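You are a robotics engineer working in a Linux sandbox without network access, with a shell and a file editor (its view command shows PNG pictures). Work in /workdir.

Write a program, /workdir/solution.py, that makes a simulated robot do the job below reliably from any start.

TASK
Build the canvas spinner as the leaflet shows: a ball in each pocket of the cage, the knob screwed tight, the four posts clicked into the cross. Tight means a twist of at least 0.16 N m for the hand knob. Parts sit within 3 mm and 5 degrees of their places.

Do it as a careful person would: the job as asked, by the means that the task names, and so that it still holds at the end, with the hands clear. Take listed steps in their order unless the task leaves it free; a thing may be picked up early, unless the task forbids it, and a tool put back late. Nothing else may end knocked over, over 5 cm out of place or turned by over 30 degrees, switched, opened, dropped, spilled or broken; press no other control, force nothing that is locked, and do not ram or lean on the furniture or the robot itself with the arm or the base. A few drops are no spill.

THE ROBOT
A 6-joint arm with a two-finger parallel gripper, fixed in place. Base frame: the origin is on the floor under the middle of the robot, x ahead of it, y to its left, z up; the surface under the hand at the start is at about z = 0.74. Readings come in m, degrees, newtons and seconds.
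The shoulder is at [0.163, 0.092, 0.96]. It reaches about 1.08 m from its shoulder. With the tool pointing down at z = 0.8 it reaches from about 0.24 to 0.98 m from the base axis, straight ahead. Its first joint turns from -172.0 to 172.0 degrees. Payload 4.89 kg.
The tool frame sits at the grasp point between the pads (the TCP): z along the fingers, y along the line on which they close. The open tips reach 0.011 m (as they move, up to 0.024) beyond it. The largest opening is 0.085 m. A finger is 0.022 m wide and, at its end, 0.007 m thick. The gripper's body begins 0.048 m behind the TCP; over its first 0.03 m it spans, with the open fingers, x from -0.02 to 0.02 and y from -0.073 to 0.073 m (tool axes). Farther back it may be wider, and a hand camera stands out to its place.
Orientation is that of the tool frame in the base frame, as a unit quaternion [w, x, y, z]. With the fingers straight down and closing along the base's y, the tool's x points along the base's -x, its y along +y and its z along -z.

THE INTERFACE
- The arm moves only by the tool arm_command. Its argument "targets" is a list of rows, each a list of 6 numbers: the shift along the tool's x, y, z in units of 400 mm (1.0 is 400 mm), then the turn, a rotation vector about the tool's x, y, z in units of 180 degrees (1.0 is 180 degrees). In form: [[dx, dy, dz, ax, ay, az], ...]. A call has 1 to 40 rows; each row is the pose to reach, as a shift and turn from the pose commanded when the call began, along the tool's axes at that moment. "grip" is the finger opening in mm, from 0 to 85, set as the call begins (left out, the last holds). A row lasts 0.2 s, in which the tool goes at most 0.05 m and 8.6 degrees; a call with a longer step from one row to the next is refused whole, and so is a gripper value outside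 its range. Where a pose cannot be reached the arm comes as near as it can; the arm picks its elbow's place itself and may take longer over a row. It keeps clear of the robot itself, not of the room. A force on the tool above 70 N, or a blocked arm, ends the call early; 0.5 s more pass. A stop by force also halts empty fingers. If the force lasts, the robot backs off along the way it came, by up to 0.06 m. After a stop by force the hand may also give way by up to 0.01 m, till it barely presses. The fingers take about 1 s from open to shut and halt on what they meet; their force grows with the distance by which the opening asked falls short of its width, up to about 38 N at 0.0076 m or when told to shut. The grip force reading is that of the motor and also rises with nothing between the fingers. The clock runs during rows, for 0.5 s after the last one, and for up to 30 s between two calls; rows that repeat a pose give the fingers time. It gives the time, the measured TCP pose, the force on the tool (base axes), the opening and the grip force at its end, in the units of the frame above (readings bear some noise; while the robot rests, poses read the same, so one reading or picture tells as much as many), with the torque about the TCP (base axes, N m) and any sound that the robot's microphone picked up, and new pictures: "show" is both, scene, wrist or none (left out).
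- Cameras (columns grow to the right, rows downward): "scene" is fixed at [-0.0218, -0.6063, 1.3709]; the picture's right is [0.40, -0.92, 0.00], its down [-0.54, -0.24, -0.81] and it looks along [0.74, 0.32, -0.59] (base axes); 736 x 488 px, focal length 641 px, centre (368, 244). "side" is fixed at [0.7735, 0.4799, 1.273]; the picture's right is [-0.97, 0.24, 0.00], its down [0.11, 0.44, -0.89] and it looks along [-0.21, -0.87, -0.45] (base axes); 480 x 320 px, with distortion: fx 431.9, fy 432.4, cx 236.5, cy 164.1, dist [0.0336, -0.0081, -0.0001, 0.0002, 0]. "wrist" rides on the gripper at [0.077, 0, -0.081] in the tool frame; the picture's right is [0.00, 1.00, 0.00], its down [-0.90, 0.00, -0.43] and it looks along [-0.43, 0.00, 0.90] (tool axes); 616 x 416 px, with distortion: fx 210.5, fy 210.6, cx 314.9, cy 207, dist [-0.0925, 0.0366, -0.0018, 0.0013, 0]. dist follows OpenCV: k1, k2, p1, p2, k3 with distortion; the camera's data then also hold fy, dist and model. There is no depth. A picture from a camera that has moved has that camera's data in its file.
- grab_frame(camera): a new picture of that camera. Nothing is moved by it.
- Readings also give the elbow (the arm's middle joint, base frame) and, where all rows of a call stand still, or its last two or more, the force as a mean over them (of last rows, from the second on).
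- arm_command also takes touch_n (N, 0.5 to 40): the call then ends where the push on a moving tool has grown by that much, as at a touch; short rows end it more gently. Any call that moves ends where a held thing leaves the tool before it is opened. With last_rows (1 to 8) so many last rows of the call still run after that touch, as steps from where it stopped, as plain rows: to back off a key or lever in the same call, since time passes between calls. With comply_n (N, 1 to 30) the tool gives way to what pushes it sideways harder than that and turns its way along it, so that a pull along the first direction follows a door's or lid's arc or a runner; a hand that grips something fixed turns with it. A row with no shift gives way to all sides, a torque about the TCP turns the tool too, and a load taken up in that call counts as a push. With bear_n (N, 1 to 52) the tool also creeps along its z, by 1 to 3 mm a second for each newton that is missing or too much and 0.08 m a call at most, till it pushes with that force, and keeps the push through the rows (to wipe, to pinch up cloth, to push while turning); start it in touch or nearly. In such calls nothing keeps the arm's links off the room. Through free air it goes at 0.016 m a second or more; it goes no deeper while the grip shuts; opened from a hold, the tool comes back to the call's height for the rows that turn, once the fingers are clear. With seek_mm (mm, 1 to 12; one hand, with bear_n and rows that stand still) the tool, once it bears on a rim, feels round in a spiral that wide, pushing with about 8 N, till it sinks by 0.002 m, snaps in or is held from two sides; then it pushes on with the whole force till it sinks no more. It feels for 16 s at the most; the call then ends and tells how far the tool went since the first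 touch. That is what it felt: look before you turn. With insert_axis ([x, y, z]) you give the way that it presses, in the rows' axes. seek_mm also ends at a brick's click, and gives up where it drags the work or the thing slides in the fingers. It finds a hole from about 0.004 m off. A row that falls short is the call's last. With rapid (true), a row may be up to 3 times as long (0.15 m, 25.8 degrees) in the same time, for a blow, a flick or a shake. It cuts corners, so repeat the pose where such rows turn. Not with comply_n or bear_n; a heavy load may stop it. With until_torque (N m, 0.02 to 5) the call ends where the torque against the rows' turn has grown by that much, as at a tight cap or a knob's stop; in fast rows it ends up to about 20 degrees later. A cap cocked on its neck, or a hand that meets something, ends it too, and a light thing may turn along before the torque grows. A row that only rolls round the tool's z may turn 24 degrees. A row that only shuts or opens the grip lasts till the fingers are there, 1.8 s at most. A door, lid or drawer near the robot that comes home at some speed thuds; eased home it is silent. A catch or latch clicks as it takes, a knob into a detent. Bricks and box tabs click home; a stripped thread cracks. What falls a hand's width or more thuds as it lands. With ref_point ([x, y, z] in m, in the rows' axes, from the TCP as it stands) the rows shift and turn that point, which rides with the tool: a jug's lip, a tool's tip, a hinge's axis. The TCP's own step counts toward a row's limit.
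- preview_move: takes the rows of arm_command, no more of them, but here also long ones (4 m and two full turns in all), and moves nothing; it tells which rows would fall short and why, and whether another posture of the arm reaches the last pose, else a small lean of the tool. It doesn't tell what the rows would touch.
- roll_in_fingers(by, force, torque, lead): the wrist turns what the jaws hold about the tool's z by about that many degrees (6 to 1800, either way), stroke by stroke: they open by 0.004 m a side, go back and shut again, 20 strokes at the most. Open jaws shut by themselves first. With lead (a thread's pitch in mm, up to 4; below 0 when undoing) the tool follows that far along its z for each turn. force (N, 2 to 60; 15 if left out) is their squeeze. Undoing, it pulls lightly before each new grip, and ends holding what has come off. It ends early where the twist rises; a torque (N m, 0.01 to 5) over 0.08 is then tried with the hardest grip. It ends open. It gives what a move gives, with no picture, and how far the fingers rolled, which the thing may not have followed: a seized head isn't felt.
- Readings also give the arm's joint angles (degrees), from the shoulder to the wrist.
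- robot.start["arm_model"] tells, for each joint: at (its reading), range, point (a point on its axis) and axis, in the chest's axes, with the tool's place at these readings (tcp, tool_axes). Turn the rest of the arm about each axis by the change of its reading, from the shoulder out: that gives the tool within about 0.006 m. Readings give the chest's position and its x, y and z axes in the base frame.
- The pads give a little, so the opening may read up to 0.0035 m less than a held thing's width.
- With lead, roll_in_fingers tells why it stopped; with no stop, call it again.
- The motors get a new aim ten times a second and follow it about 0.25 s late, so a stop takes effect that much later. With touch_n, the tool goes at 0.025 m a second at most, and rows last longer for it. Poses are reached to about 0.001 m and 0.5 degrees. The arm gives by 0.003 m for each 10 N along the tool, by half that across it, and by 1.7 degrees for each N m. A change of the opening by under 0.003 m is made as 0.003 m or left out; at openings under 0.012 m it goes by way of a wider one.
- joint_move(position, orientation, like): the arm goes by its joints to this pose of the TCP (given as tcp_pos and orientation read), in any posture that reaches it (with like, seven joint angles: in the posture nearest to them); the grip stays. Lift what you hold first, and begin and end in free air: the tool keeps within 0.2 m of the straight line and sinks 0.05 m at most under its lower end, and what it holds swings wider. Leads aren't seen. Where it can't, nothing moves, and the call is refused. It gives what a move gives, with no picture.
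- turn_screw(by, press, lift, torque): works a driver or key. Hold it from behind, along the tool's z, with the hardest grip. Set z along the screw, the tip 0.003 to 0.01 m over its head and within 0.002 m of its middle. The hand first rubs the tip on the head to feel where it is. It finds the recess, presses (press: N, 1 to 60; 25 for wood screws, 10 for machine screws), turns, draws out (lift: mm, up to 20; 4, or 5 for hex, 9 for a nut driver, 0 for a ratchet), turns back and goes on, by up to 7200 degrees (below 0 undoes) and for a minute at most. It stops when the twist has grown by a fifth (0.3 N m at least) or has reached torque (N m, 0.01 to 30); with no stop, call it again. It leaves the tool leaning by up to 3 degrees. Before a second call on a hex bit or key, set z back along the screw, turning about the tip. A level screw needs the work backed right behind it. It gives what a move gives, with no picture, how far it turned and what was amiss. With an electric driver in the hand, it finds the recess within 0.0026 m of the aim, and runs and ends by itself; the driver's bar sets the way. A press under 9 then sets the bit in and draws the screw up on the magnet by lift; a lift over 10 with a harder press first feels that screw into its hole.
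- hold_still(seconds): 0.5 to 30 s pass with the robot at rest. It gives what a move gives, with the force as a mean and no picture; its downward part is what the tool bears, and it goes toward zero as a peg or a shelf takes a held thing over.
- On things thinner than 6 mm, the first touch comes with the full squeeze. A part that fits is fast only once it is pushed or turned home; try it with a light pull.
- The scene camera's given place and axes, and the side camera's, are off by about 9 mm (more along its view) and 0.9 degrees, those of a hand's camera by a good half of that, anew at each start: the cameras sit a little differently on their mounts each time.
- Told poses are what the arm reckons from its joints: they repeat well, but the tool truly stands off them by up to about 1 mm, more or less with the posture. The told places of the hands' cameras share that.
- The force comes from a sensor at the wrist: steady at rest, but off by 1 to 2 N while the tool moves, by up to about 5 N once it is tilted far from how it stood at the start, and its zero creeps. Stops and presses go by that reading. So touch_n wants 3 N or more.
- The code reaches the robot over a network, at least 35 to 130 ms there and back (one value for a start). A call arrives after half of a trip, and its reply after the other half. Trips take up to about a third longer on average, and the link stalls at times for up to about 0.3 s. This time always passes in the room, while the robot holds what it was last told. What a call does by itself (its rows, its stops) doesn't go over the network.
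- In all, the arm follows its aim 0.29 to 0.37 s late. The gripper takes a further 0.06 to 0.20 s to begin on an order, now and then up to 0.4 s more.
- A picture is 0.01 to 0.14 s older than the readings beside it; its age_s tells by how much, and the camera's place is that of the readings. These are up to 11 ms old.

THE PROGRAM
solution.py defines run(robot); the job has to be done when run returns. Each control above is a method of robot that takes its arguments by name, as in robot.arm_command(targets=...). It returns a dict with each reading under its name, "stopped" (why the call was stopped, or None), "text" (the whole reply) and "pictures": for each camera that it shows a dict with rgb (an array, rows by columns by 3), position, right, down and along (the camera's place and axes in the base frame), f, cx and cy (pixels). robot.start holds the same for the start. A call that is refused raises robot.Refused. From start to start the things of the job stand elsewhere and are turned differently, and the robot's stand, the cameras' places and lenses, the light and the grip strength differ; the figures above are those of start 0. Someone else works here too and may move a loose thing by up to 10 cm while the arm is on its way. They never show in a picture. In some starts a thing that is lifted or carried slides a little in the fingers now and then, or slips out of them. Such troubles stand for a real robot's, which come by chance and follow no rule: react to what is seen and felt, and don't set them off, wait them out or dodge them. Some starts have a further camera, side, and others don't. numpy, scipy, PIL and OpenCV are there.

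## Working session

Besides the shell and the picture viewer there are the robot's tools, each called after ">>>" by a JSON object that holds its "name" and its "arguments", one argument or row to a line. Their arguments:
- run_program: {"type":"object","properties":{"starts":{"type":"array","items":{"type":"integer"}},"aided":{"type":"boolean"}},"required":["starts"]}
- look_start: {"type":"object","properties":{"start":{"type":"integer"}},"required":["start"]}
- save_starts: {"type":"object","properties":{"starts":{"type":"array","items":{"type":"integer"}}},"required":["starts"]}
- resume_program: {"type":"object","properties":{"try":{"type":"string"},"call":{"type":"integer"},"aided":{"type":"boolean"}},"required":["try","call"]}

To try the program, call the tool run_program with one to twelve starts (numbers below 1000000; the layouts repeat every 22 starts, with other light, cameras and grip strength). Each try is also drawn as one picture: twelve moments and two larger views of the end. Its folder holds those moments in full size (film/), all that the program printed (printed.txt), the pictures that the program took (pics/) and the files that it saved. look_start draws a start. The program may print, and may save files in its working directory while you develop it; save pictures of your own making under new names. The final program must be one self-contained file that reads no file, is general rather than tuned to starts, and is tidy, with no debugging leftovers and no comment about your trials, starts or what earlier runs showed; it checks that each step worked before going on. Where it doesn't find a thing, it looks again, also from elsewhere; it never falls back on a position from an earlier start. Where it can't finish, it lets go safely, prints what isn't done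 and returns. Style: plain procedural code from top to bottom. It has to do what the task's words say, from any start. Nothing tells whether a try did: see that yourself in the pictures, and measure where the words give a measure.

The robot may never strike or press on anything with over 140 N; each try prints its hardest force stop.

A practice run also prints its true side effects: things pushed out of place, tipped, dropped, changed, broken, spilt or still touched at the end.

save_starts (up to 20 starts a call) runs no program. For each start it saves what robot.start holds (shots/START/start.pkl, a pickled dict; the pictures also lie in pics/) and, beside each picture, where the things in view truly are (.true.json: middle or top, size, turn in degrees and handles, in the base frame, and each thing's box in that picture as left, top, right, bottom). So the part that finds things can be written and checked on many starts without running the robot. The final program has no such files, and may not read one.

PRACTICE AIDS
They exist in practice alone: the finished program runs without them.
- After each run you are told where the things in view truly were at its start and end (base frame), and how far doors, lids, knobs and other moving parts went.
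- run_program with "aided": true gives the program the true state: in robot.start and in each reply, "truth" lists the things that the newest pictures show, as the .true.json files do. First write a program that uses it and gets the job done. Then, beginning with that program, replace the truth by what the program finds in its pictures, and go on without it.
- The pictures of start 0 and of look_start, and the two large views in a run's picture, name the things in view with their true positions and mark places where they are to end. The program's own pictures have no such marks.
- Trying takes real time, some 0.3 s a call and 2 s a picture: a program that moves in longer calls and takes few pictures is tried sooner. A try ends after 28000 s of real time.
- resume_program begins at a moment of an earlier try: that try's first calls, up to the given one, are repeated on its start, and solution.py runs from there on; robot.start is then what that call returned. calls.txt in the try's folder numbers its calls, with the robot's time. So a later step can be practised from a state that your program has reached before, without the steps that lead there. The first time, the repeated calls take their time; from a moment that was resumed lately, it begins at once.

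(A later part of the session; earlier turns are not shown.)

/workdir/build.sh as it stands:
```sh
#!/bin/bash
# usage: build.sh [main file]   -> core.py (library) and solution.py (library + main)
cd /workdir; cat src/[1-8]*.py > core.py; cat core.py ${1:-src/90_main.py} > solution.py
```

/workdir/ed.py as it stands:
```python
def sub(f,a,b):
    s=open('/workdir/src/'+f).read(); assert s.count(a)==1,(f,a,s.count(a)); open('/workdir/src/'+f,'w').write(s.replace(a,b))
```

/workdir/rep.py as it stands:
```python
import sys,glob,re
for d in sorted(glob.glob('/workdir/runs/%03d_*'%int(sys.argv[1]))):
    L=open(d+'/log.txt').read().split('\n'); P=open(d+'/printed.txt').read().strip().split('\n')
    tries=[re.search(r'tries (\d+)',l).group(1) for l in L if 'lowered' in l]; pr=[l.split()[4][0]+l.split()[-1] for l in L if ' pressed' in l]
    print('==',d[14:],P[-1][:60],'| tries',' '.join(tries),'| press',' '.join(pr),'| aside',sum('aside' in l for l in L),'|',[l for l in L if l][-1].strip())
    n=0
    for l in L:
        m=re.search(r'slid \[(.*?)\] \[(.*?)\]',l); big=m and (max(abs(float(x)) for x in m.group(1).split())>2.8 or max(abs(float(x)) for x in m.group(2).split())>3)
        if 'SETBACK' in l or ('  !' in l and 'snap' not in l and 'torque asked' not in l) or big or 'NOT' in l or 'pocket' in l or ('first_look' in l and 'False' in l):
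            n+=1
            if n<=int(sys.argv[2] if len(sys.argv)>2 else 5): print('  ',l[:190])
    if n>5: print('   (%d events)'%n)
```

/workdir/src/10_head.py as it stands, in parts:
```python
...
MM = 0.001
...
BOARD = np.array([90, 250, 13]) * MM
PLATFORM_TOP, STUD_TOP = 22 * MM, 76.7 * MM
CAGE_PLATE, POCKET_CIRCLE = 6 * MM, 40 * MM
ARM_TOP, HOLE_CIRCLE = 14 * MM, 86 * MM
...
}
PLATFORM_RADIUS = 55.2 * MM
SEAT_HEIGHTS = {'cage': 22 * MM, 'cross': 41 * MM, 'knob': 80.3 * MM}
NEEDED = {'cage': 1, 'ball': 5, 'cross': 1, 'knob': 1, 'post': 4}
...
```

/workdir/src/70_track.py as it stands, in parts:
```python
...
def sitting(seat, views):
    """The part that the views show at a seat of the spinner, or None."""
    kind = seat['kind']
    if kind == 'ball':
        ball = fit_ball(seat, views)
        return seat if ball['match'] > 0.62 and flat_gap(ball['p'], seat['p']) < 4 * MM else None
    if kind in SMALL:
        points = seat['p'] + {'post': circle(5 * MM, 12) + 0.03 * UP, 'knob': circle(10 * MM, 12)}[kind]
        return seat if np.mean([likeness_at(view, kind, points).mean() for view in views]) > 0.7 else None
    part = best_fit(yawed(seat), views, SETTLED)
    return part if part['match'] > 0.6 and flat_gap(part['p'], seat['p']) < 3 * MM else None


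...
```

>>> {"name": "run_program", "arguments": {
  "starts": [256,257,258,259],
  "aided": true
}}

```text
start 256: the program ran to its end; ended at 912 s after 350 calls; force stops 0; side effects: none; picture: runs/023_start256/film.png
truly, at the start (base frame, m): spinner foot middle [0.015, 0.591, 0.778], turned 39.0 degrees; ball cage middle [-0.224, 0.556, 0.748], turned 115.0 degrees; spinner cross middle [-0.058, 0.397, 0.752], turned 90.0 degrees; steel ball middle [0.252, 0.534, 0.749], turned 138.0 degrees; steel ball middle [0.29, 0.57, 0.749], turned -33.0 degrees; steel ball middle [0.153, 0.547, 0.749], turned -88.0 degrees; steel ball middle [0.138, 0.621, 0.749], turned 132.0 degrees; steel ball middle [-0.059, 0.758, 0.749], turned -16.0 degrees; hand knob middle [0.214, 0.628, 0.76], turned -42.0 degrees; canvas post middle [0.075, 0.697, 0.749], turned 150.0 degrees; canvas post middle [0.151, 0.457, 0.749], turned -112.0 degrees; canvas post middle [0.344, 0.664, 0.749], turned -133.0 degrees; canvas post middle [0.104, 0.512, 0.749], turned -82.0 degrees; date stamp middle [-0.41, 0.368, 0.948], turned 45.0 degrees; label card middle [-0.318, 0.205, 0.911], turned 45.0 degrees; bottom right small drawer cabinet drawer middle [-0.548, 0.533, 1.258], slid to 0.0 (shut 0.0, open 0.125)
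truly, at the end (base frame, m): spinner foot middle [0.015, 0.591, 0.778], turned 39.0 degrees; ball cage middle [0.014, 0.591, 0.77], turned 99.0 degrees; spinner cross middle [0.014, 0.591, 0.793], turned 89.0 degrees; steel ball middle [0.008, 0.552, 0.771], turned 98.0 degrees; steel ball middle [0.043, 0.619, 0.771], turned -63.0 degrees; steel ball middle [-0.004, 0.627, 0.771], turned -121.0 degrees; steel ball middle [0.05, 0.573, 0.771], turned 104.0 degrees; steel ball middle [-0.025, 0.585, 0.771], turned -23.0 degrees; hand knob middle [0.015, 0.591, 0.813], turned -38.0 degrees; canvas post middle [0.013, 0.505, 0.808], turned -10.0 degrees; canvas post middle [-0.072, 0.592, 0.808], turned 155.0 degrees; canvas post middle [0.016, 0.677, 0.808], turned 29.0 degrees; canvas post middle [0.1, 0.589, 0.808], turned 14.0 degrees; parts board middle [0.161, 0.716, 0.746], turned 45.0 degrees; spinner leaflet middle [-0.216, 0.824, 0.873], turned 45.0 degrees; blue cloth middle [0.192, 0.924, 0.757], its own corners [[0.167, 0.934, 0.741], [0.214, 1.04, 0.763], [0.148, 0.907, 0.767], [0.153, 0.808, 0.742]], 31% lying open
truly, parts that move: bottom right small drawer cabinet drawer slides from 0 (shut) to 125 (open) mm: 0 at the start, 0 to 0 on the way, 0 at the end
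The spinner is built.

start 257: the program ran to its end; ended at 539 s after 215 calls; force stops 0; side effects: spin ball1 on the floor; picture: runs/023_start257/film.png
truly, at the start (base frame, m): spinner foot middle [0.523, 0.375, 0.778], turned 2.0 degrees; ball cage middle [0.35, 0.549, 0.748], turned 79.0 degrees; spinner cross middle [0.34, 0.322, 0.752], turned 45.0 degrees; steel ball middle [0.657, 0.476, 0.749], turned 89.0 degrees; steel ball middle [0.67, 0.214, 0.749], turned -103.0 degrees; steel ball middle [0.54, 0.498, 0.749], turned -131.0 degrees; steel ball middle [0.53, 0.579, 0.749], turned 41.0 degrees; steel ball middle [0.468, 0.587, 0.749], turned 147.0 degrees; hand knob middle [0.66, 0.433, 0.747], turned 63.0 degrees; canvas post middle [0.749, 0.594, 0.749], turned 146.0 degrees; canvas post middle [0.805, 0.241, 0.749], turned -59.0 degrees; canvas post middle [0.561, 0.265, 0.749], turned -164.0 degrees; canvas post middle [0.635, 0.546, 0.749], turned -74.0 degrees; parts board middle [0.72, 0.392, 0.746], turned 0.0 degrees
truly, at the end (base frame, m): spinner foot middle [0.523, 0.375, 0.778], turned 2.0 degrees; ball cage middle [0.522, 0.375, 0.77], turned 54.0 degrees; spinner cross middle [0.34, 0.322, 0.752], turned 45.0 degrees; steel ball middle [0.535, 0.413, 0.771], turned 161.0 degrees; steel ball middle [1.101, -0.049, 0.017], turned 12.0 degrees; steel ball middle [0.489, 0.398, 0.771], turned -121.0 degrees; steel ball middle [0.562, 0.375, 0.771], turned 11.0 degrees; steel ball middle [0.49, 0.352, 0.771], turned 139.0 degrees; hand knob middle [0.66, 0.433, 0.747], turned 63.0 degrees; canvas post middle [0.749, 0.594, 0.749], turned 146.0 degrees; canvas post middle [0.805, 0.241, 0.749], turned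 -59.0 degrees; canvas post middle [0.531, 0.241, 0.749], turned 177.0 degrees; canvas post middle [0.635, 0.546, 0.749], turned -74.0 degrees; parts board middle [0.72, 0.392, 0.746], turned 0.0 degrees; blue cloth middle [0.889, 0.517, 0.757], its own corners [[0.879, 0.542, 0.741], [0.987, 0.584, 0.763], [0.846, 0.537, 0.767], [0.78, 0.463, 0.742]], 31% lying open; yellow t-shirt middle [0.912, 0.317, 0.762], its own corners (two of the hem, then the upper outer ends) [[0.861, 0.293, 0.743], [0.916, 0.323, 0.742], [0.944, 0.255, 0.741], [0.868, 0.432, 0.741]], the middle of its top edge [0.957, 0.352, 0.742], 22% lying open
truly, parts that move: bottom right small drawer cabinet drawer slides from 0 (shut) to 125 (open) mm: 0 at the start, 0 to 0 on the way, 0 at the end; top sink unit drawer slides from 0 (shut) to 475 (open) mm: 0 at the start, 0 to 0 on the way, 0 at the end
Setback: the arm was stopped on its way: injected slip
Setback: no loose ball is seen
Setback: no loose ball is seen
Setback: no loose ball is seen
Setback: no loose ball is seen
Setback: no loose ball is seen
Setback: no loose ball is seen
Setback: no loose ball is seen
Setback: no loose ball is seen
Setback: no loose ball is seen
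Not done: ball, cross, knob, post

start 258: the program ran to its end; ended at 987 s after 375 calls; force stops 0; side effects: none; picture: runs/023_start258/film.png
truly, at the start (base frame, m): spinner foot middle [0.0, 0.649, 0.778], turned 62.0 degrees; ball cage middle [-0.215, 0.601, 0.748], turned 54.0 degrees; spinner cross middle [-0.058, 0.468, 0.752], turned 90.0 degrees; steel ball middle [0.168, 0.57, 0.749], turned 17.0 degrees; steel ball middle [0.292, 0.69, 0.749], turned -47.0 degrees; steel ball middle [0.238, 0.584, 0.749], turned 47.0 degrees; steel ball middle [0.178, 0.803, 0.761], turned 1.0 degrees; steel ball middle [0.006, 0.923, 0.749], turned 124.0 degrees; hand knob middle [0.011, 0.856, 0.747], turned -141.0 degrees; canvas post middle [0.211, 0.618, 0.749], turned 52.0 degrees; canvas post middle [0.067, 0.753, 0.749], turned -108.0 degrees; canvas post middle [0.124, 0.545, 0.749], turned -115.0 degrees; canvas post middle [0.127, 0.607, 0.749], turned -129.0 degrees
truly, at the end (base frame, m): spinner foot middle [0.0, 0.649, 0.778], turned 62.0 degrees; ball cage middle [-0.001, 0.649, 0.77], turned 42.0 degrees; spinner cross middle [0.0, 0.649, 0.793], turned 25.0 degrees; steel ball middle [0.04, 0.641, 0.771], turned 3.0 degrees; steel ball middle [0.018, 0.683, 0.771], turned -168.0 degrees; steel ball middle [-0.027, 0.677, 0.771], turned 14.0 degrees; steel ball middle [0.005, 0.609, 0.771], turned -41.0 degrees; steel ball middle [-0.037, 0.632, 0.771], turned 175.0 degrees; hand knob middle [0.0, 0.649, 0.813], turned -146.0 degrees; canvas post middle [0.078, 0.685, 0.808], turned 34.0 degrees; canvas post middle [-0.036, 0.727, 0.808], turned -160.0 degrees; canvas post middle [-0.078, 0.612, 0.808],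 turned 159.0 degrees; canvas post middle [0.037, 0.571, 0.808], turned -154.0 degrees; spinner leaflet middle [-0.219, 0.874, 0.873], turned 46.0 degrees; parts board middle [0.161, 0.786, 0.746], turned 45.0 degrees; date stamp middle [-0.41, 0.438, 0.948], turned 45.0 degrees
Setback: the knob slipped out of the fingers
Setback: the post slipped out of the fingers
The spinner is built.

start 259: the program ran to its end; ended at 1106 s after 421 calls; force stops 0; side effects: none; picture: runs/023_start259/film.png
truly, at the start (base frame, m): spinner foot middle [0.149, 0.692, 0.778], turned 48.0 degrees; ball cage middle [-0.055, 0.677, 0.748], turned 45.0 degrees; spinner cross middle [0.083, 0.539, 0.752], turned 90.0 degrees; steel ball middle [0.355, 0.697, 0.749], turned -83.0 degrees; steel ball middle [0.288, 0.668, 0.749], turned -155.0 degrees; steel ball middle [0.226, 0.893, 0.762], turned 109.0 degrees; steel ball middle [0.329, 0.728, 0.749], turned 112.0 degrees; steel ball middle [0.167, 0.91, 0.749], turned 62.0 degrees; hand knob middle [0.298, 0.855, 0.76], turned 14.0 degrees; canvas post middle [0.037, 0.807, 0.749], turned 131.0 degrees; canvas post middle [0.173, 0.836, 0.749], turned -25.0 degrees; canvas post middle [0.447, 0.769, 0.749], turned 31.0 degrees; canvas post middle [0.283, 0.764, 0.749], turned -165.0 degrees; label card middle [-0.177, 0.346, 0.911], turned 45.0 degrees; date stamp middle [-0.269, 0.509, 0.948], turned 45.0 degrees; top sink unit drawer middle [-0.3, 0.373, 0.788], slid to 0.0 (shut 0.0, open 0.475)
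truly, at the end (base frame, m): spinner foot middle [0.149, 0.692, 0.778], turned 47.0 degrees; ball cage middle [0.15, 0.692, 0.77], turned 20.0 degrees; spinner cross middle [0.149, 0.692, 0.793], turned 103.0 degrees; steel ball middle [0.182, 0.672, 0.771], turned -53.0 degrees; steel ball middle [0.181, 0.716, 0.771], turned -116.0 degrees; steel ball middle [0.136, 0.73, 0.771], turned 107.0 degrees; steel ball middle [0.109, 0.691, 0.771], turned 105.0 degrees; steel ball middle [0.139, 0.654, 0.771], turned 107.0 degrees; hand knob middle [0.149, 0.692, 0.813], turned 8.0 degrees; canvas post middle [0.129, 0.776, 0.808], turned 136.0 degrees; canvas post middle [0.065, 0.672, 0.808], turned 156.0 degrees; canvas post middle [0.169, 0.608, 0.808], turned -29.0 degrees; canvas post middle [0.232, 0.712, 0.808], turned 7.0 degrees; parts board middle [0.298, 0.864, 0.746], turned 46.0 degrees; spinner leaflet middle [-0.044, 0.955, 0.873], turned 39.0 degrees; yellow t-shirt middle [0.491, 0.94, 0.762], its own corners (two of the hem, then the upper outer ends) [[0.472, 0.888, 0.743], [0.49, 0.947, 0.742], [0.558, 0.919, 0.741], [0.379, 0.99, 0.741]], the middle of its top edge [0.498, 0.997, 0.742], 22% lying open
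truly, parts that move: top sink unit drawer slides from 0 (shut) to 475 (open) mm: 0 at the start, 0 to 0 on the way, 0 at the end
Setback: the arm was stopped on its way: injected slip
Setback: the ball slipped out of the fingers
Setback: the post has moved
Setback: the post slipped out of the fingers
The spinner is built.
```

```bash
cd /workdir && python rep.py 23 12 | cut -c1-200; grep -n -A14 "noclick" runs/023_start256/log.txt | cut -c1-150 | head -30
```

```text
== 023_start256 The spinner is built. | tries 1 1 1 1 1 1 1 1 1 1 1 1 1 | press T6 T5 T7 T5 | aside 2 | 350  911.5 1946 END cpu 36 views 90
    104  223.7  364   pocket False ball m0.29/40 e[-8.1 43.7  0.8] t0
    122  263.3  435   pocket False ball m0.40/40 e[-9.  43.8  0.8] t0
    171  370.3  633   ! FAULT ('knob', 0, 'loose') [0.0146 0.5901 0.8379]
    229  687.2 1380   ! FAULT ('post', 0, 'noclick') [0.0324 0.5039 0.8197]
    239  704.7 1407   ! FAULT ('post', 0, 'noclick') [0.0343 0.504  0.8185]
== 023_start257 Not done: ball, cross, knob, post | tries 1 1 1 1 1 | press  | aside 0 | 215  539.0  871 END cpu 117 views 79
     75  168.0  253   ! FAULT ('ball', 2, 'near') [0.6693 0.2131 0.7881]
     78  173.7  261   ! thud, thud  [0.5529, 0.3198, 0.8704] 0.0272 
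     79  175.2  263 SETBACK in go_to the arm was stopped on its way: injected slip view 28 [0.5529, 0.3198, 0.8704] 0.0
     89  195.3  290   pocket False ball m0.45/160 e[ 70.6 -23.1   1. ] t0
     89  195.3  290   pocket False ball m0.61/160 e[42.8 11.4  1. ] t0
     89  195.3  290   pocket False ball m0.40/160 e[ -1.2 -46.8   1. ] t0
     89  195.3  290   pocket False ball m0.47/160 e[ 43.1 -61.3   1. ] t0
    107  245.6  383   pocket False ball m0.35/40 e[70.6 20.9  1. ] t0
    143  325.0  516 SETBACK in fetch no loose ball is seen view 47 [0.5346, 0.4118, 0.9099] 0.0285
    152  344.4  542   pocket False ball m0.46/160 e[ 42.  -15.2   1. ] t0
    152  344.4  554 SETBACK in fetch no loose ball is seen view 51 [0.5484, 0.4491, 0.9796] 0.0853
    161  372.1  594   pocket False ball m0.46/160 e[ 42.  -15.1   1. ] t0
   (21 events)
== 023_start258 The spinner is built. | tries 1 1 1 1 1 1 1 1 1 1 1 | press T3 T9 T6 T7 | aside 3 | 375  987.0 2081 END cpu 60 views 96
    104  229.9  372   pocket False ball m0.28/40 e[-17.5  39.4   1.1] t1
    168  373.3  630   ! FAULT ('knob', 0, 'over') [0.0006 0.6483 0.8669]
    171  377.5  636 SETBACK in check_hold the knob slipped out of the fingers view 54 [0.0005, 0.6483, 0.8667] 0.0
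    242  722.2 1403   ! FAULT ('post', 0, 'over') [-0.0054  0.7416  0.8363]
    245  726.6 1412 SETBACK in check_hold the post slipped out of the fingers view 69 [-0.0054, 0.7412, 0.8361] 0.0
    261  770.0 1479   ! FAULT ('post', 0, 'noclick') [-0.053   0.7251  0.8183]
   (6 events)
== 023_start259 The spinner is built. | tries 1 1 1 1 1 1 1 1 1 1 | press T8 T7 T5 T8 | aside 6 | 421 1106.2 2234 END cpu 85 views 107
     57  125.4  194   ! FAULT ('ball', 1, 'lift') [0.3556 0.6962 0.7885]
     61  130.6  201 SETBACK in go_to the arm was stopped on its way: injected slip view 23 [0.3553, 0.6958, 0.8271] 0.0
     72  151.1  227   pocket False ball m0.49/160 e[-112.4   51.9   23. ] t0
     72  151.1  227   pocket False ball m0.57/160 e[-156.1   57.5   23. ] t0
     72  151.1  227   pocket False ball m0.29/160 e[-147.8  -15.3   23. ] t0
     72  151.1  227   pocket False ball m0.44/160 e[-106.2    4.9   23. ] t0
    108  237.9  385   pocket False ball m0.27/40 e[-6.6 45.6  1. ] t0
    118  258.5  419   ! FAULT ('ball', 4, 'over') [0.1778 0.7202 0.8681]
    121  262.7  425 SETBACK in check_hold the ball slipped out of the fingers view 40 [0.1779, 0.7205, 0.8686] 0.0
    132  284.5  453   pocket False ball m0.60/160 e[22.9 37.2  1. ] t1
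    132  284.5  453   pocket False ball m0.34/160 e[ 30.3 -35.3   1. ] t1
    249  743.0 1417 SETBACK in pick_up the post has moved view 72 [0.4452, 0.7682, 0.7671] 0.0325
   (15 events)
90: 229  687.2 1380   ! FAULT ('post', 0, 'noclick') [0.0324 0.5039 0.8197]
91- 234  694.7 1392  spinner v67 True foot m0.95/87 e[-0.4 -0.8  0. ] t0 cross m0.88/150 e[-0.1 -1.1 -0.5] t0
92- 234  694.7 1392  seats post 1 e[ 0.3 -0.1 -1.8] t0
93- 236  698.3 1397  spinner v68 True foot m1.00/21 e[ 0.9 -0.6  0. ] t0 cross m0.93/70 e[ 1.3 -1.  -0.6] t0
94: 239  704.7 1407   ! FAULT ('post', 0, 'noclick') [0.0343 0.504  0.8185]
95- 243  716.4 1432  held v69 post m0.84/43 e[-0.7 -0.4 -0.3] t0 slid [ 0.7 -0.   0.3] [-0.  -1.1 -0. ]
96- 243  716.4 1432  spinner v69 True foot m0.91/22 e[-1.6 -0.2  0. ] t0 cross m0.88/121 e[-1.1  0.4 -0.6] t0
97- 246  721.8 1443  held v70 post m0.70/43 e[-1.4  0.2 -0.2] t1 slid [ 0.1  0.  -0.5] [0.  0.2 0. ]
98- 246  721.8 1443  spinner v70 True foot m0.83/36 e[-1.7 -0.   0. ] t0 cross m0.87/115 e[-1.4  0.7 -0.5] t0
99- 249  729.3 1460  lowered tries 1 off [ 0.  -0.   0.1]
100- 257  739.3 1501   ! snap  [-0.092, 0.5967, 0.8149] 0.0177 
101- 258  741.1 1508  pressed True steps 6
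102- 263  748.6 1520  spinner v72 True foot m1.00/87 e[-0.2 -0.7  0. ] t0 cross m0.89/145 e[ 0.5 -0.8 -0.4] t0
103- 263  748.6 1520  seats post 1 e[ 0.5 -0.3  0.2] t0
104- 263  748.6 1520 PLAN post [-0.125   0.6583  0.749 ] cost 2.3  w18 tilt 32
105- 265  754.6 1527  near v73 post m0.74/82 e[-1.  -0.6 -0. ] t90
106- 270  766.9 1545  picked v74 post m0.50/84 e[-0.8 -0.7 -0. ] t90 op 0.0177 38.6 
107- 272  772.2 1555  held v75 post m0.78/45 e[ 1.4 -1.1  0.7] t1 slid [-1.3 -0.1 -0.8] [-0.  -0.4 -0. ]
108- 272  772.2 1555  spinner v75 True foot m1.00/15 e[ 1.1 -1.2  0. ] t0 cross m0.88/52 e[ 1.8 -1.2 -0.6] t0
```

```bash
cd /workdir && grep -h "pocket True" runs/*/log.txt | awk '{print $7}' | sort | head -40 | tr '\n' ' '; echo; grep -h "pocket False" runs/*/log.txt | awk '{print $7}' | sort -r | head -30 | tr '\n' ' '; echo; grep -l "pocket True" runs/*/log.txt | tr '\n' ' '; cat src/50_small.py | sed -n 1,165p
```

```text
m0.77/160 m0.78/160 m0.78/160 m0.78/160 m0.79/160 m0.79/160 m0.80/160 m0.80/160 
m0.61/160 m0.60/160 m0.59/160 m0.59/160 m0.59/160 m0.59/160 m0.58/160 m0.57/160 m0.57/160 m0.57/160 m0.56/160 m0.55/160 m0.55/160 m0.55/160 m0.55/160 m0.55/160 m0.54/160 m0.54/160 m0.53/160 m0.53/160 m0.53/160 m0.53/160 m0.52/160 m0.52/160 m0.52/160 m0.51/80 m0.51/160 m0.49/160 m0.49/160 m0.49/160 
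runs/017_start225/log.txt runs/018_start244/log.txt runs/019_start251/log.txt runs/020_start252/log.txt 
# ---------------------------------------------------------------- finding the small parts

SMALL = ('ball', 'knob', 'post')
RESTING = {'ball': BALL_RADIUS, 'knob': 7 * MM, 'post': POST_RADIUS}
LIKELY = {'ball': 0.45, 'knob': 0.6, 'post': 0.42}
POST_MIDDLE = 20 * MM
GLINT = 3.3 * MM * UP
LOOSE = np.array([10 * MM, 10 * MM, 6 * MM, 15 * DEG, 15 * DEG, 15 * DEG])


def middle_of(part):
    return part['p'] + POST_MIDDLE * part['R'][:, 2] * (part['kind'] == 'post')


def lying_post(middle, azimuth):
    axis = heading(azimuth)
    return make_part('post', middle - POST_MIDDLE * axis, np.column_stack([UP, np.cross(axis, UP), axis]))


def laid_flat(part, z):
    """The part lying level, its middle at the given height."""
    middle = at_height(middle_of(part), z)
    if part['kind'] == 'post':
        return lying_post(middle, azimuth_of(part['R'][:, 2]))
    return make_part(part['kind'], middle, np.diag([1, 1, 1] if part['R'][2, 2] > 0 else [1, -1, -1]))


def ramp(values, none, full):
    return np.clip((values - none) / (full - none), 0, 1)


def likeness(view):
    """How much each pixel looks like a ball (pale, speckled, glinting), the knob (dark grey) and a post (crimson)."""
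    if 'likeness' not in view:
        rgb = view['rgb']
        pale, tint = rgb.min(-1), np.ptp(rgb, axis=-1)
        gx, gy = (cv2.Sobel(np.maximum(pale, 0.6), cv2.CV_32F, *order) / 4 for order in ((1, 0), (0, 1)))
        a, b, c, soft_pale, soft_tint = (cv2.GaussianBlur(m, (0, 0), 1.5)
                                         for m in (gx * gx, gx * gy, gy * gy, pale, tint))
        speckle = np.sqrt(np.maximum((a + c) / 2 - np.hypot((a - c) / 2, b), 0))
        around = cv2.medianBlur(np.clip(pale * 128, 0, 255).astype(np.uint8), 31) / 128
        glint = cv2.dilate(pale, np.ones((9, 9))) - around
        ball = (ramp(speckle, 0.02, 0.1) * ramp(soft_tint, 0.33, 0.18) * ramp(soft_pale, 0.5, 0.7)
                * ramp(glint, 0.06, 0.2))
        knob = ramp(rgb.max(-1), 0.72, 0.56) * ramp(tint, 0.2, 0.1)
        post = ramp(colour(rgb, 'red'), 0.12, 0.27)
        view['likeness'] = np.dstack([ball, knob, post]).astype(np.float32)
    return view['likeness']


def facing(view, centre, size):
    """Offsets that cover a square which faces the camera."""
    way = unit(centre - view['eye'])
    side = unit(np.cross(way, view['axes'][1]))
    return slab(size, size, 0) @ np.array([side, np.cross(way, side), way])


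def likeness_at(view, kind, points):
    return sample(likeness(view)[..., SMALL.index(kind)], project(view, points)[None])[0].clip(0, 1)


def ball_ray(view, centre):
    """The ray to the middle of the speckled patch nearest to a place, and how much that is like a ball."""
    offsets = facing(view, centre, 24 * MM)
    window = ramp(np.linalg.norm(offsets, axis=1), 11 * MM, 8 * MM)
    for _ in range(8):
        values = likeness_at(view, 'ball', centre + offsets) * window
        centre = centre + values @ offsets / (values.sum() + 5)
    return unit(centre - view['eye']), values[np.linalg.norm(offsets, axis=1) < 6 * MM].mean()


def fit_ball(ball, views, rise=FIXED):
    """Moves a ball to where the views show it; rise is how far its height may be off."""
    p, scores = ball['p'] + GLINT, []
    views = [v for v in views if in_sight(v, p + circle(6 * MM, 6)).all()]
    for _ in range(2):
        matrix = np.diag(1 / np.square([0.03, 0.03, rise]))
        vector, scores = matrix @ (ball['p'] + GLINT), []
        for view in views:
            way, score = ball_ray(view, p)
            across = (np.eye(3) - np.outer(way, way)) * (score / (0.004 * np.linalg.norm(p - view['eye']))) ** 2
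            matrix, vector = matrix + across, vector + across @ view['eye']
            scores.append(score)
        p = np.linalg.solve(matrix, vector)
    nearness = np.array([np.linalg.norm(p - view['eye']) ** -4 for view in views])
    return dict(ball, p=p - GLINT, match=nearness @ scores / (nearness.sum() + 0.7 ** -4), count=40 * len(views))


def right_way_round(knob, views):
    """The knob, turned over if the views show its hole in what was taken for its top, or none in its bottom."""
    vote = 0.0
    for view in views:
        way = view['eye'] - knob['p']
        slant = unit(way) @ knob['R'][:, 2]
        middle, ring = (points_of(knob, circle(r * MM, 8) + np.sign(slant) * 7 * MM * UP) for r in (1.2, 8))
        if abs(slant) > 0.4 and in_sight(view, ring).all() and not hidden(view, ring, 'knob').any():
            middle, ring = (sample(view['rgb'], project(view, points)[None]).mean() for points in (middle, ring))
            vote += (1 if middle < 0.8 * ring else -1) * slant / (way @ way)
    return fit(dict(knob, R=knob['R'] * [1, -1, -1]), views, LYING, (3, 2, 2)) if vote > 0 else knob


def refit(part, views):
    """A part fitted anew near its last place, at the same height and tilt."""
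    if part['kind'] == 'ball':
        return fit_ball(part, views)
    seen = fit(part, views, LYING)
    return right_way_round(seen, views) if part['kind'] == 'knob' else seen


def best_fit(guesses, views, spread):
    """The fit that matches best, from several first guesses."""
    best = max((fit(guess, views, spread, (5, 3, 2)) for guess in guesses), key=lambda part: part['match'])
    return fit(best, views, spread, (2, 2))


def fit_small(kind, place, views):
    """A small part at a likely place, given by its foot point; where it doesn't lie flat, as it leans."""
    middle = place + RESTING[kind] * UP
    views = sorted(views, key=lambda v: np.linalg.norm(middle - v['eye']) * (1 + 9 * ~in_sight(v, middle)))[:4]
    turns = np.arange(0, 360, 45) * DEG
    if kind == 'ball':
        flat, free = (fit_ball(make_part(kind, middle), views, rise) for rise in (FIXED, 0.01))
        if abs(free['p'][2] - middle[2]) < 5 * MM:
            return flat
        return dict(free, match=free['match'] * 0.7 * (TABLE + 4 * MM < free['p'][2] < TABLE + 0.045))
    if kind == 'post':
        flat = best_fit([lying_post(middle, azimuth) for azimuth in turns], views, LYING)
        guesses = [flat, lying_post(middle_of(flat), azimuth_of(-flat['R'][:, 2]))]
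    else:
        flat = refit(make_part(kind, middle), views)
        guesses = [make_part(kind, at_height(middle, max(middle[2], TABLE + 15 * MM)), turn(tilt * heading(azimuth)))
                   for azimuth in turns for tilt in (45 * DEG, 90 * DEG)]
    if flat['match'] > 0.75:
        return flat
    free = best_fit(guesses, views, LOOSE)
    if kind == 'knob':
        free = right_way_round(free, views)
    if abs(free['R'][2, 2] - flat['R'][2, 2]) < (0.17 if kind == 'post' else 0.015):
        if abs(middle_of(free)[2] - middle[2]) < 4 * MM:
            return fit(laid_flat(free, middle[2]), views, LYING, (2, 2))
    return free if free['match'] > flat['match'] + 0.1 else flat


def find_small(views, chart, big):
    """The small parts that the views agree on, lying on the table or on the big parts; the surest first."""
    floor = relief(chart, big)
    box = ndimage.find_objects(chart['table'].astype(int))[0]
    places = grid(chart['centre'], MAP_HALF, MAP_CELL)[box] + floor[box][..., None] * UP
    image, seen = mosaic(views, [likeness(v) for v in views], places + 9 * MM * UP)
    seen &= chart['table'][box]
    found = []
    for k, (kind, size, around) in enumerate(zip(SMALL, (3.5 * MM, 6 * MM, 5 * MM), (0.012, 0.018, 0.02))):
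        score = np.subtract(*(cv2.GaussianBlur(image[..., k], (0, 0), s / MAP_CELL) for s in (size, around)))
        peaks = (score >= cv2.dilate(score, disc(8 * MM))) & (score > 0.28) & seen
        for place in places[peaks][np.argsort(-score[peaks])[:12]]:
            part = fit_small(kind, place, views)
            part['sure'] = part['match'] * min(1.0, 0.6 + part['count'] / 200)
            found.append(part)
    kept = []
    for part in sorted(found, key=lambda part: -part['sure']):
        alone = all(np.linalg.norm(middle_of(part) - middle_of(other)) > 14 * MM for other in kept)
        if alone and part['sure'] > LIKELY[part['kind']]:
            kept.append(part)
    return kept
```

```bash
cd /workdir && python - <<'E'
from ed import sub
sub('70_track.py',"ball['match'] > 0.62","ball['match'] > 0.69")
E
./build.sh; python -m pyflakes solution.py; awk 'length>120' solution.py; wc -l solution.py; python - <<'E'
import re,ast
s=open('/workdir/solution.py').read(); t=ast.parse(s)
names=[n.name for n in t.body if isinstance(n,(ast.FunctionDef,ast.ClassDef))]
for n in t.body:
    if isinstance(n,ast.Assign):
        for x in n.targets: names+= [e.id for e in ast.walk(x) if isinstance(e,ast.Name)]
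print('unused',[n for n in names if len(re.findall(r'\b'+n+r'\b',s))<2], 'dups',[n for n in set(names) if names.count(n)>1])
E
grep -n -i "truth\|open(\|pickle\|debug\|trial\|start [0-9]\|print(" solution.py; cat src/40_find.py src/45_relief.py
```

```text
1819 solution.py
unused ['STUD_TOP'] dups []
1783:            print('Setback:', reason)
1817:        print('Setback:', reason)
1819:    print('Not done: ' + ', '.join(left) if left else 'The spinner is built.')

# ---------------------------------------------------------------- finding things

def grid(centre, half, cell):
    """The places of a square map: rows go along x, columns along y."""
    steps = np.arange(-half, half + cell / 2, cell)
    return np.stack(np.meshgrid(steps, steps, [0.0], indexing='ij'), -1)[:, :, 0] + centre


def clear_pixels(view):
    """A picture that is 1 where the view is not blocked by the hand or by what it holds."""
    if 'clear' not in view:
        height, width = view['rgb'].shape[:2]
        pixels = np.stack(np.meshgrid(np.arange(1.5, width, 4), np.arange(1.5, height, 4)), -1)
        ways = rays(view, pixels)
        near = dict(view, **{'in the way': [part for part in view['in the way'] if not part['home']]})
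        seen = in_sight(view, view['eye'] + ways) & ~hidden(near, view['eye'] + 0.2 * ways)
        seen = seen.reshape(pixels.shape[:2])
        view['clear'] = cv2.resize(cv2.erode(seen.astype(np.float32), np.ones((3, 3))), (width, height))
    return view['clear']


def mosaic(views, images, places):
    """The mean of the images as they fall on the places, sharper views counting more, and where any does."""
    total, weights = 0, 1e-6
    for view, image in zip(views, images):
        pixels = project(view, places)
        way = places - view['eye']
        weight = (sample(clear_pixels(view), pixels) > 0.5) * -way[..., 2] / np.linalg.norm(way, axis=-1) ** 3
        total, weights = total + (weight.T * sample(image, pixels).T), weights + weight
    return (total / weights.T).T.astype(np.float32), weights > 1e-3


def stencil(kind):
    """Pairs of places just inside and outside a lying part, seen from above, and the turns to try."""
    if kind == 'cross':
        points, walls = top_edges(kind)
        keep = (flat_gap(points, 0) > 0.06) & (np.abs(points[:, :2]).min(1) > 11 * MM)
        points, walls = points[keep][::3], walls[keep][::3]
        return points - 10 * MM * walls, points + 14 * MM * walls, np.arange(0, 90, 10) * DEG
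    if kind == 'board':
        points, walls = (a[::5] for a in top_edges(kind))
        return points - 8 * MM * walls, points + 14 * MM * walls, np.arange(0, 180, 6) * DEG
    inner, outer, height = {'foot': (66, 86, 14), 'cage': (48, 66, 6)}[kind]
    return circle(inner * MM, 24) + height * MM * UP, circle(outer * MM, 24), [0.0]


def spots(kind, views, centre, half, count=4):
    """The likeliest places of a part within a level square, as parts with a 'score'."""
    inside, outside, turns = stencil(kind)
    cell = 4 * MM
    places = grid(centre + inside[0, 2] * UP, half, cell)
    image, seen = mosaic(views, [colour(v['rgb'], EDGE_COLOUR[kind]) for v in views], places)
    pad = 40
    image, seen = np.pad(cv2.GaussianBlur(image, (0, 0), 0.7), pad), np.pad(seen, pad)
    scores = []
    for yaw in turns:
        total = 0
        for pair in np.round(np.stack([inside, outside], 1) @ turn(yaw * UP).T / cell).astype(int) + pad:
            a, b = ((slice(i, i + len(places)), slice(j, j + len(places))) for i, j, _ in pair)
            total = total + np.clip((image[a] - image[b]) / 0.25, -0.5, 1) * (seen[a] & seen[b])
        scores.append(total / len(inside))
    best, found = np.max(scores, 0), []
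    for _ in range(count):
        i, j = np.unravel_index(best.argmax(), best.shape)
        yaw = turns[int(np.argmax([s[i, j] for s in scores]))]
        found.append(dict(make_part(kind, at_height(places[i, j], centre[2]), turn(yaw * UP)), score=best[i, j]))
        best[flat_gap(places, places[i, j]) < 0.06] = -1
    return found

# ---------------------------------------------------------------- the map of the table

MAP_CELL, MAP_HALF = 2 * MM, 0.7


def stereo_points(a, b):
    """Points of the surfaces that two views from side by side both show."""
    right = unit(b['eye'] - a['eye'])
    down = unit(np.cross(a['axes'][2], right))
    axes, f, base = np.array([right, down, np.cross(right, down)]), 190.0, np.linalg.norm(b['eye'] - a['eye'])
    columns, rows = np.meshgrid(np.arange(-400, 320), np.arange(-220, 200))
    ways = np.stack([columns / f, rows / f, np.ones(rows.shape)], -1) @ axes
    images, clear = [], []
    for view in a, b:
        pixels = project(view, view['eye'] + ways)
        images.append(np.clip(sample(view['rgb'], pixels) * 160, 0, 255).astype(np.uint8))
        clear.append(sample(clear_pixels(view), pixels) > 0.5)
    matcher = cv2.StereoSGBM_create(0, 80, 5, P1=600, P2=2400, disp12MaxDiff=1, uniquenessRatio=15,
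                                    speckleWindowSize=60, speckleRange=1)
    shift = matcher.compute(*images) / 16.0
    smooth = cv2.GaussianBlur(images[0].astype(np.float32), (0, 0), 1.0)
    across, upward = (np.abs(cv2.Sobel(smooth, cv2.CV_32F, *order)).max(-1) for order in ((1, 0), (0, 1)))
    marked = (across > 20) & (cv2.blur(across, (5, 5)) > 0.45 * cv2.blur(upward, (5, 5)))
    other = clear[1][rows + 220, np.clip(columns + 400 - shift.astype(int), 0, 719)]
    keep = clear[0] & other & marked & (shift > 8)
    return a['eye'] + ways[keep] * (f * base / shift[keep])[:, None]


def disc(radius):
    size = 2 * int(round(radius / MAP_CELL)) + 1
    return cv2.getStructuringElement(cv2.MORPH_ELLIPSE, (size, size))


def cells(chart, points):
    """The map's row and column under each point."""
    index = np.round((points[..., :2] - chart['centre'][:2] + MAP_HALF) / MAP_CELL).astype(int)
    return tuple(np.moveaxis(np.clip(index, 0, int(round(2 * MAP_HALF / MAP_CELL))), -1, 0))


def rim_profile(profile):
    """Closely spaced points on the surface of a turned part."""
    rings = [ring for a, b in zip(profile, profile[1:])
             for ring in np.linspace(a, b, int(np.linalg.norm(b - a) / MM) + 2)]
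    return np.vstack([circle(radius, int(2 * np.pi * radius / MM) + 1) + z * UP for radius, z in rings])


def slab(length, width, z):
    x, y = (np.linspace(-size / 2, size / 2, int(size / MM) + 1) for size in (length, width))
    return np.stack(np.meshgrid(x, y, [z]), -1).reshape(-1, 3)


@functools.lru_cache(None)
def surface(kind):
    """Points on a part, in its own frame; all that a look from above would show of it."""
    if kind == 'board':
        return slab(*BOARD)
    points = rim_profile(SOLIDS[kind])
    if kind == 'cross':
        points = np.vstack([points, slab(0.2, 24 * MM, ARM_TOP), slab(24 * MM, 0.2, ARM_TOP)])
    return points


def relief(chart, parts, fixed=True):
    """How high things stand over the table, at each place of the map."""
    heights = chart['fixed'].copy() if fixed else np.zeros_like(chart['fixed'])
    for part in parts:
        points = points_of(part, surface(part['kind']))
        np.maximum.at(heights, cells(chart, points), points[:, 2] - TABLE)
    return heights


def depth_in(mask):
    """How far each place of the map lies inside the mask."""
    return cv2.distanceTransform(mask.astype(np.uint8), cv2.DIST_L2, 5) * MAP_CELL


def tall_things(chart, pairs, known):
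    """Heights of the furniture and of all else that is tall; what lies behind it counts as taller still."""
    clouds = [stereo_points(*pair) for pair in pairs]
    source = np.concatenate([np.full(len(cloud), k) for k, cloud in enumerate(clouds)])
    points = np.vstack(clouds)
    keep = (np.abs(points[:, 2] - TABLE - 0.19) < 0.15) & (flat_gap(points, chart['centre']) > 0.12)
    keep &= ~known[cells(chart, points)] & (cKDTree(points).query(points, k=12)[0][:, -1] < 12 * MM)
    points, source = points[keep], source[keep]
    voxels = tuple(((points - points.min(0, initial=TABLE)) / (15 * MM)).astype(int).T)
    space = np.zeros([v.max(initial=0) + 1 for v in voxels], bool)
    space[voxels] = True
    cluster = ndimage.label(space, np.ones((3, 3, 3)))[0][voxels]
    counts = np.zeros((cluster.max(initial=0) + 1, len(pairs)))
    np.add.at(counts, (cluster, source), 1)
    points = points[(((counts > 5).sum(1) > 1) | (counts.sum(1) > 250))[cluster]]
    tall = points[points[:, 2] > TABLE + 0.08]
    outward = unit((tall - chart['centre']) * [1, 1, 0])
    points = np.vstack([points] + [tall + step * (outward + UP / 3) for step in np.arange(0, 0.16, 4 * MM)])
    heights = np.zeros(known.shape, np.float32)
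    np.maximum.at(heights, cells(chart, points), np.minimum(points[:, 2] - TABLE, 0.28))
    return cv2.morphologyEx(cv2.dilate(heights, disc(4 * MM)), cv2.MORPH_CLOSE, disc(0.02))


def make_chart(pairs, views, centre, parts):
    """Maps the table's top, and the heights of what stands on and around it besides the given parts."""
    places = grid(centre, MAP_HALF, MAP_CELL)
    chart = {'centre': centre.copy(), 'fixed': np.zeros(places.shape[:2], np.float32)}
    known = depth_in(relief(chart, parts) == 0) < 10 * MM
    tall = tall_things(chart, pairs, known)
    grey = [(np.ptp(v['rgb'], axis=-1) < 0.15) & (v['rgb'].min(-1) > 0.55) for v in views]
    cloth = [(np.ptp(v['rgb'], axis=-1) > 0.3 * v['rgb'].max(-1)) & (colour(v['rgb'], 'red') < 0.15) for v in views]
    shares = mosaic(views, [np.dstack(pair).astype(np.float32) for pair in zip(grey, cloth)], places)[0]
    skirt = np.clip(1.4 * (0.055 - depth_in(tall < 0.085)), 0, 0.04)
    regions = ndimage.label(depth_in((shares[..., 0] > 0.85) & (skirt == 0)) > 5 * MM)[0]
    plain = np.isin(regions, regions[(flat_gap(places, centre) < 0.15) & (regions > 0)])
    plain &= flat_gap(places, centre) < 0.55
    hull = cv2.convexHull(np.argwhere(plain | (depth_in(known) > 0.025))[:, ::-1].astype(np.int32))
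    chart['table'] = (cv2.fillConvexPoly(np.zeros(plain.shape, np.uint8), hull, 1) > 0) & (skirt < 0.015)
    soft = depth_in((shares[..., 1] > 0.6) & chart['table'] & ~known)
    soft *= depth_in(soft < 8 * MM) < 0.02
    chart['fixed'] = np.where(soft > 0, np.minimum(soft + 0.01, 0.045), np.maximum(tall, skirt))
    return chart
python3.13: No module named pyflakes
```

```bash
cd /workdir && python - <<'E'
from ed import sub
sub('10_head.py',"PLATFORM_TOP, STUD_TOP = 22 * MM, 76.7 * MM\n","PLATFORM_TOP, PLATFORM_RADIUS = 22 * MM, 55.2 * MM\n")
sub('10_head.py',"PLATFORM_RADIUS = 55.2 * MM\nSEAT","SEAT")
E
./build.sh; grep -n "relief(" solution.py | cut -c1-140; cat > lint.py <<'E'
import ast,builtins,re,sys
s=open('/workdir/solution.py').read(); t=ast.parse(s)
top=set(dir(builtins))
for n in t.body:
    if isinstance(n,(ast.FunctionDef,ast.ClassDef)): top.add(n.name)
    elif isinstance(n,ast.Assign): top|={e.id for x in n.targets for e in ast.walk(x) if isinstance(e,ast.Name)}
    elif isinstance(n,(ast.Import,ast.ImportFrom)): top|={a.asname or a.name for a in n.names}
allloads={e.id for e in ast.walk(t) if isinstance(e,ast.Name) and isinstance(e.ctx,ast.Load)}
print('unused top',[n for n in top-set(dir(builtins)) if n not in allloads])
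calls={}
for e in ast.walk(t):
    if isinstance(e,ast.Call) and isinstance(e.func,ast.Name): calls.setdefault(e.func.id,[]).append(e)
for f in t.body:
    if isinstance(f,ast.FunctionDef):
        st={e.id for e in ast.walk(f) if isinstance(e,ast.Name) and isinstance(e.ctx,ast.Store)}|{a.arg for a in ast.walk(f) if isinstance(a,ast.arg)}
        st|={e.name for e in ast.walk(f) if isinstance(e,(ast.FunctionDef,ast.ExceptHandler)) and e is not f and e.name}
        ld={e.id for e in ast.walk(f) if isinstance(e,ast.Name) and isinstance(e.ctx,ast.Load)}
        if ld-st-top: print(f.name,'undefined',ld-st-top)
        if st-ld-{'_'}: print(f.name,'unused',st-ld-{'_'})
        if st&(top-set(dir(builtins))): print(f.name,'shadows',st&(top-set(dir(builtins))))
        a=f.args.args
        for k in range(len(a)-len(f.args.defaults),len(a)):
            if not any(len(c.args)>k or any(w.arg==a[k].arg for w in c.keywords) or any(isinstance(x,ast.Starred) for x in c.args) for c in calls.get(f.name,[])): print(f.name,'default never overridden',a[k].arg)
print('long',[i for i,l in enumerate(s.split('\n')) if len(l)>120])
E
python lint.py; python - <<'E'
import re
s=open('/workdir/solution.py').read()
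for m in re.finditer(r'\n# -{20,}',s): print(repr(s[m.start()-3:m.start()+1]),end=' ')
E
```

```text
705:def relief(chart, parts, fixed=True):
746:    known = depth_in(relief(chart, parts) == 0) < 10 * MM
907:    floor = relief(chart, big)
980:    heights = relief(bot['chart'], parts)
1238:        heights = cv2.dilate(relief(bot['chart'], others(bot, bot['held'])), disc(14 * MM))
unused top ['run']
posture shadows {'rise'}
reachable default never overridden spare
relief default never overridden fixed
fit_ball shadows {'rise'}
fit_small shadows {'rise'}
grasps shadows {'rise'}
long []
'"\n\n\n' ']]\n\n' 'ue\n\n' 'd\n\n\n' 'ch\n\n' 'nd\n\n' 'rt\n\n' 't\n\n\n' ')\n\n\n' 's\n\n\n' 's\n\n\n' ')\n\n\n' 
```

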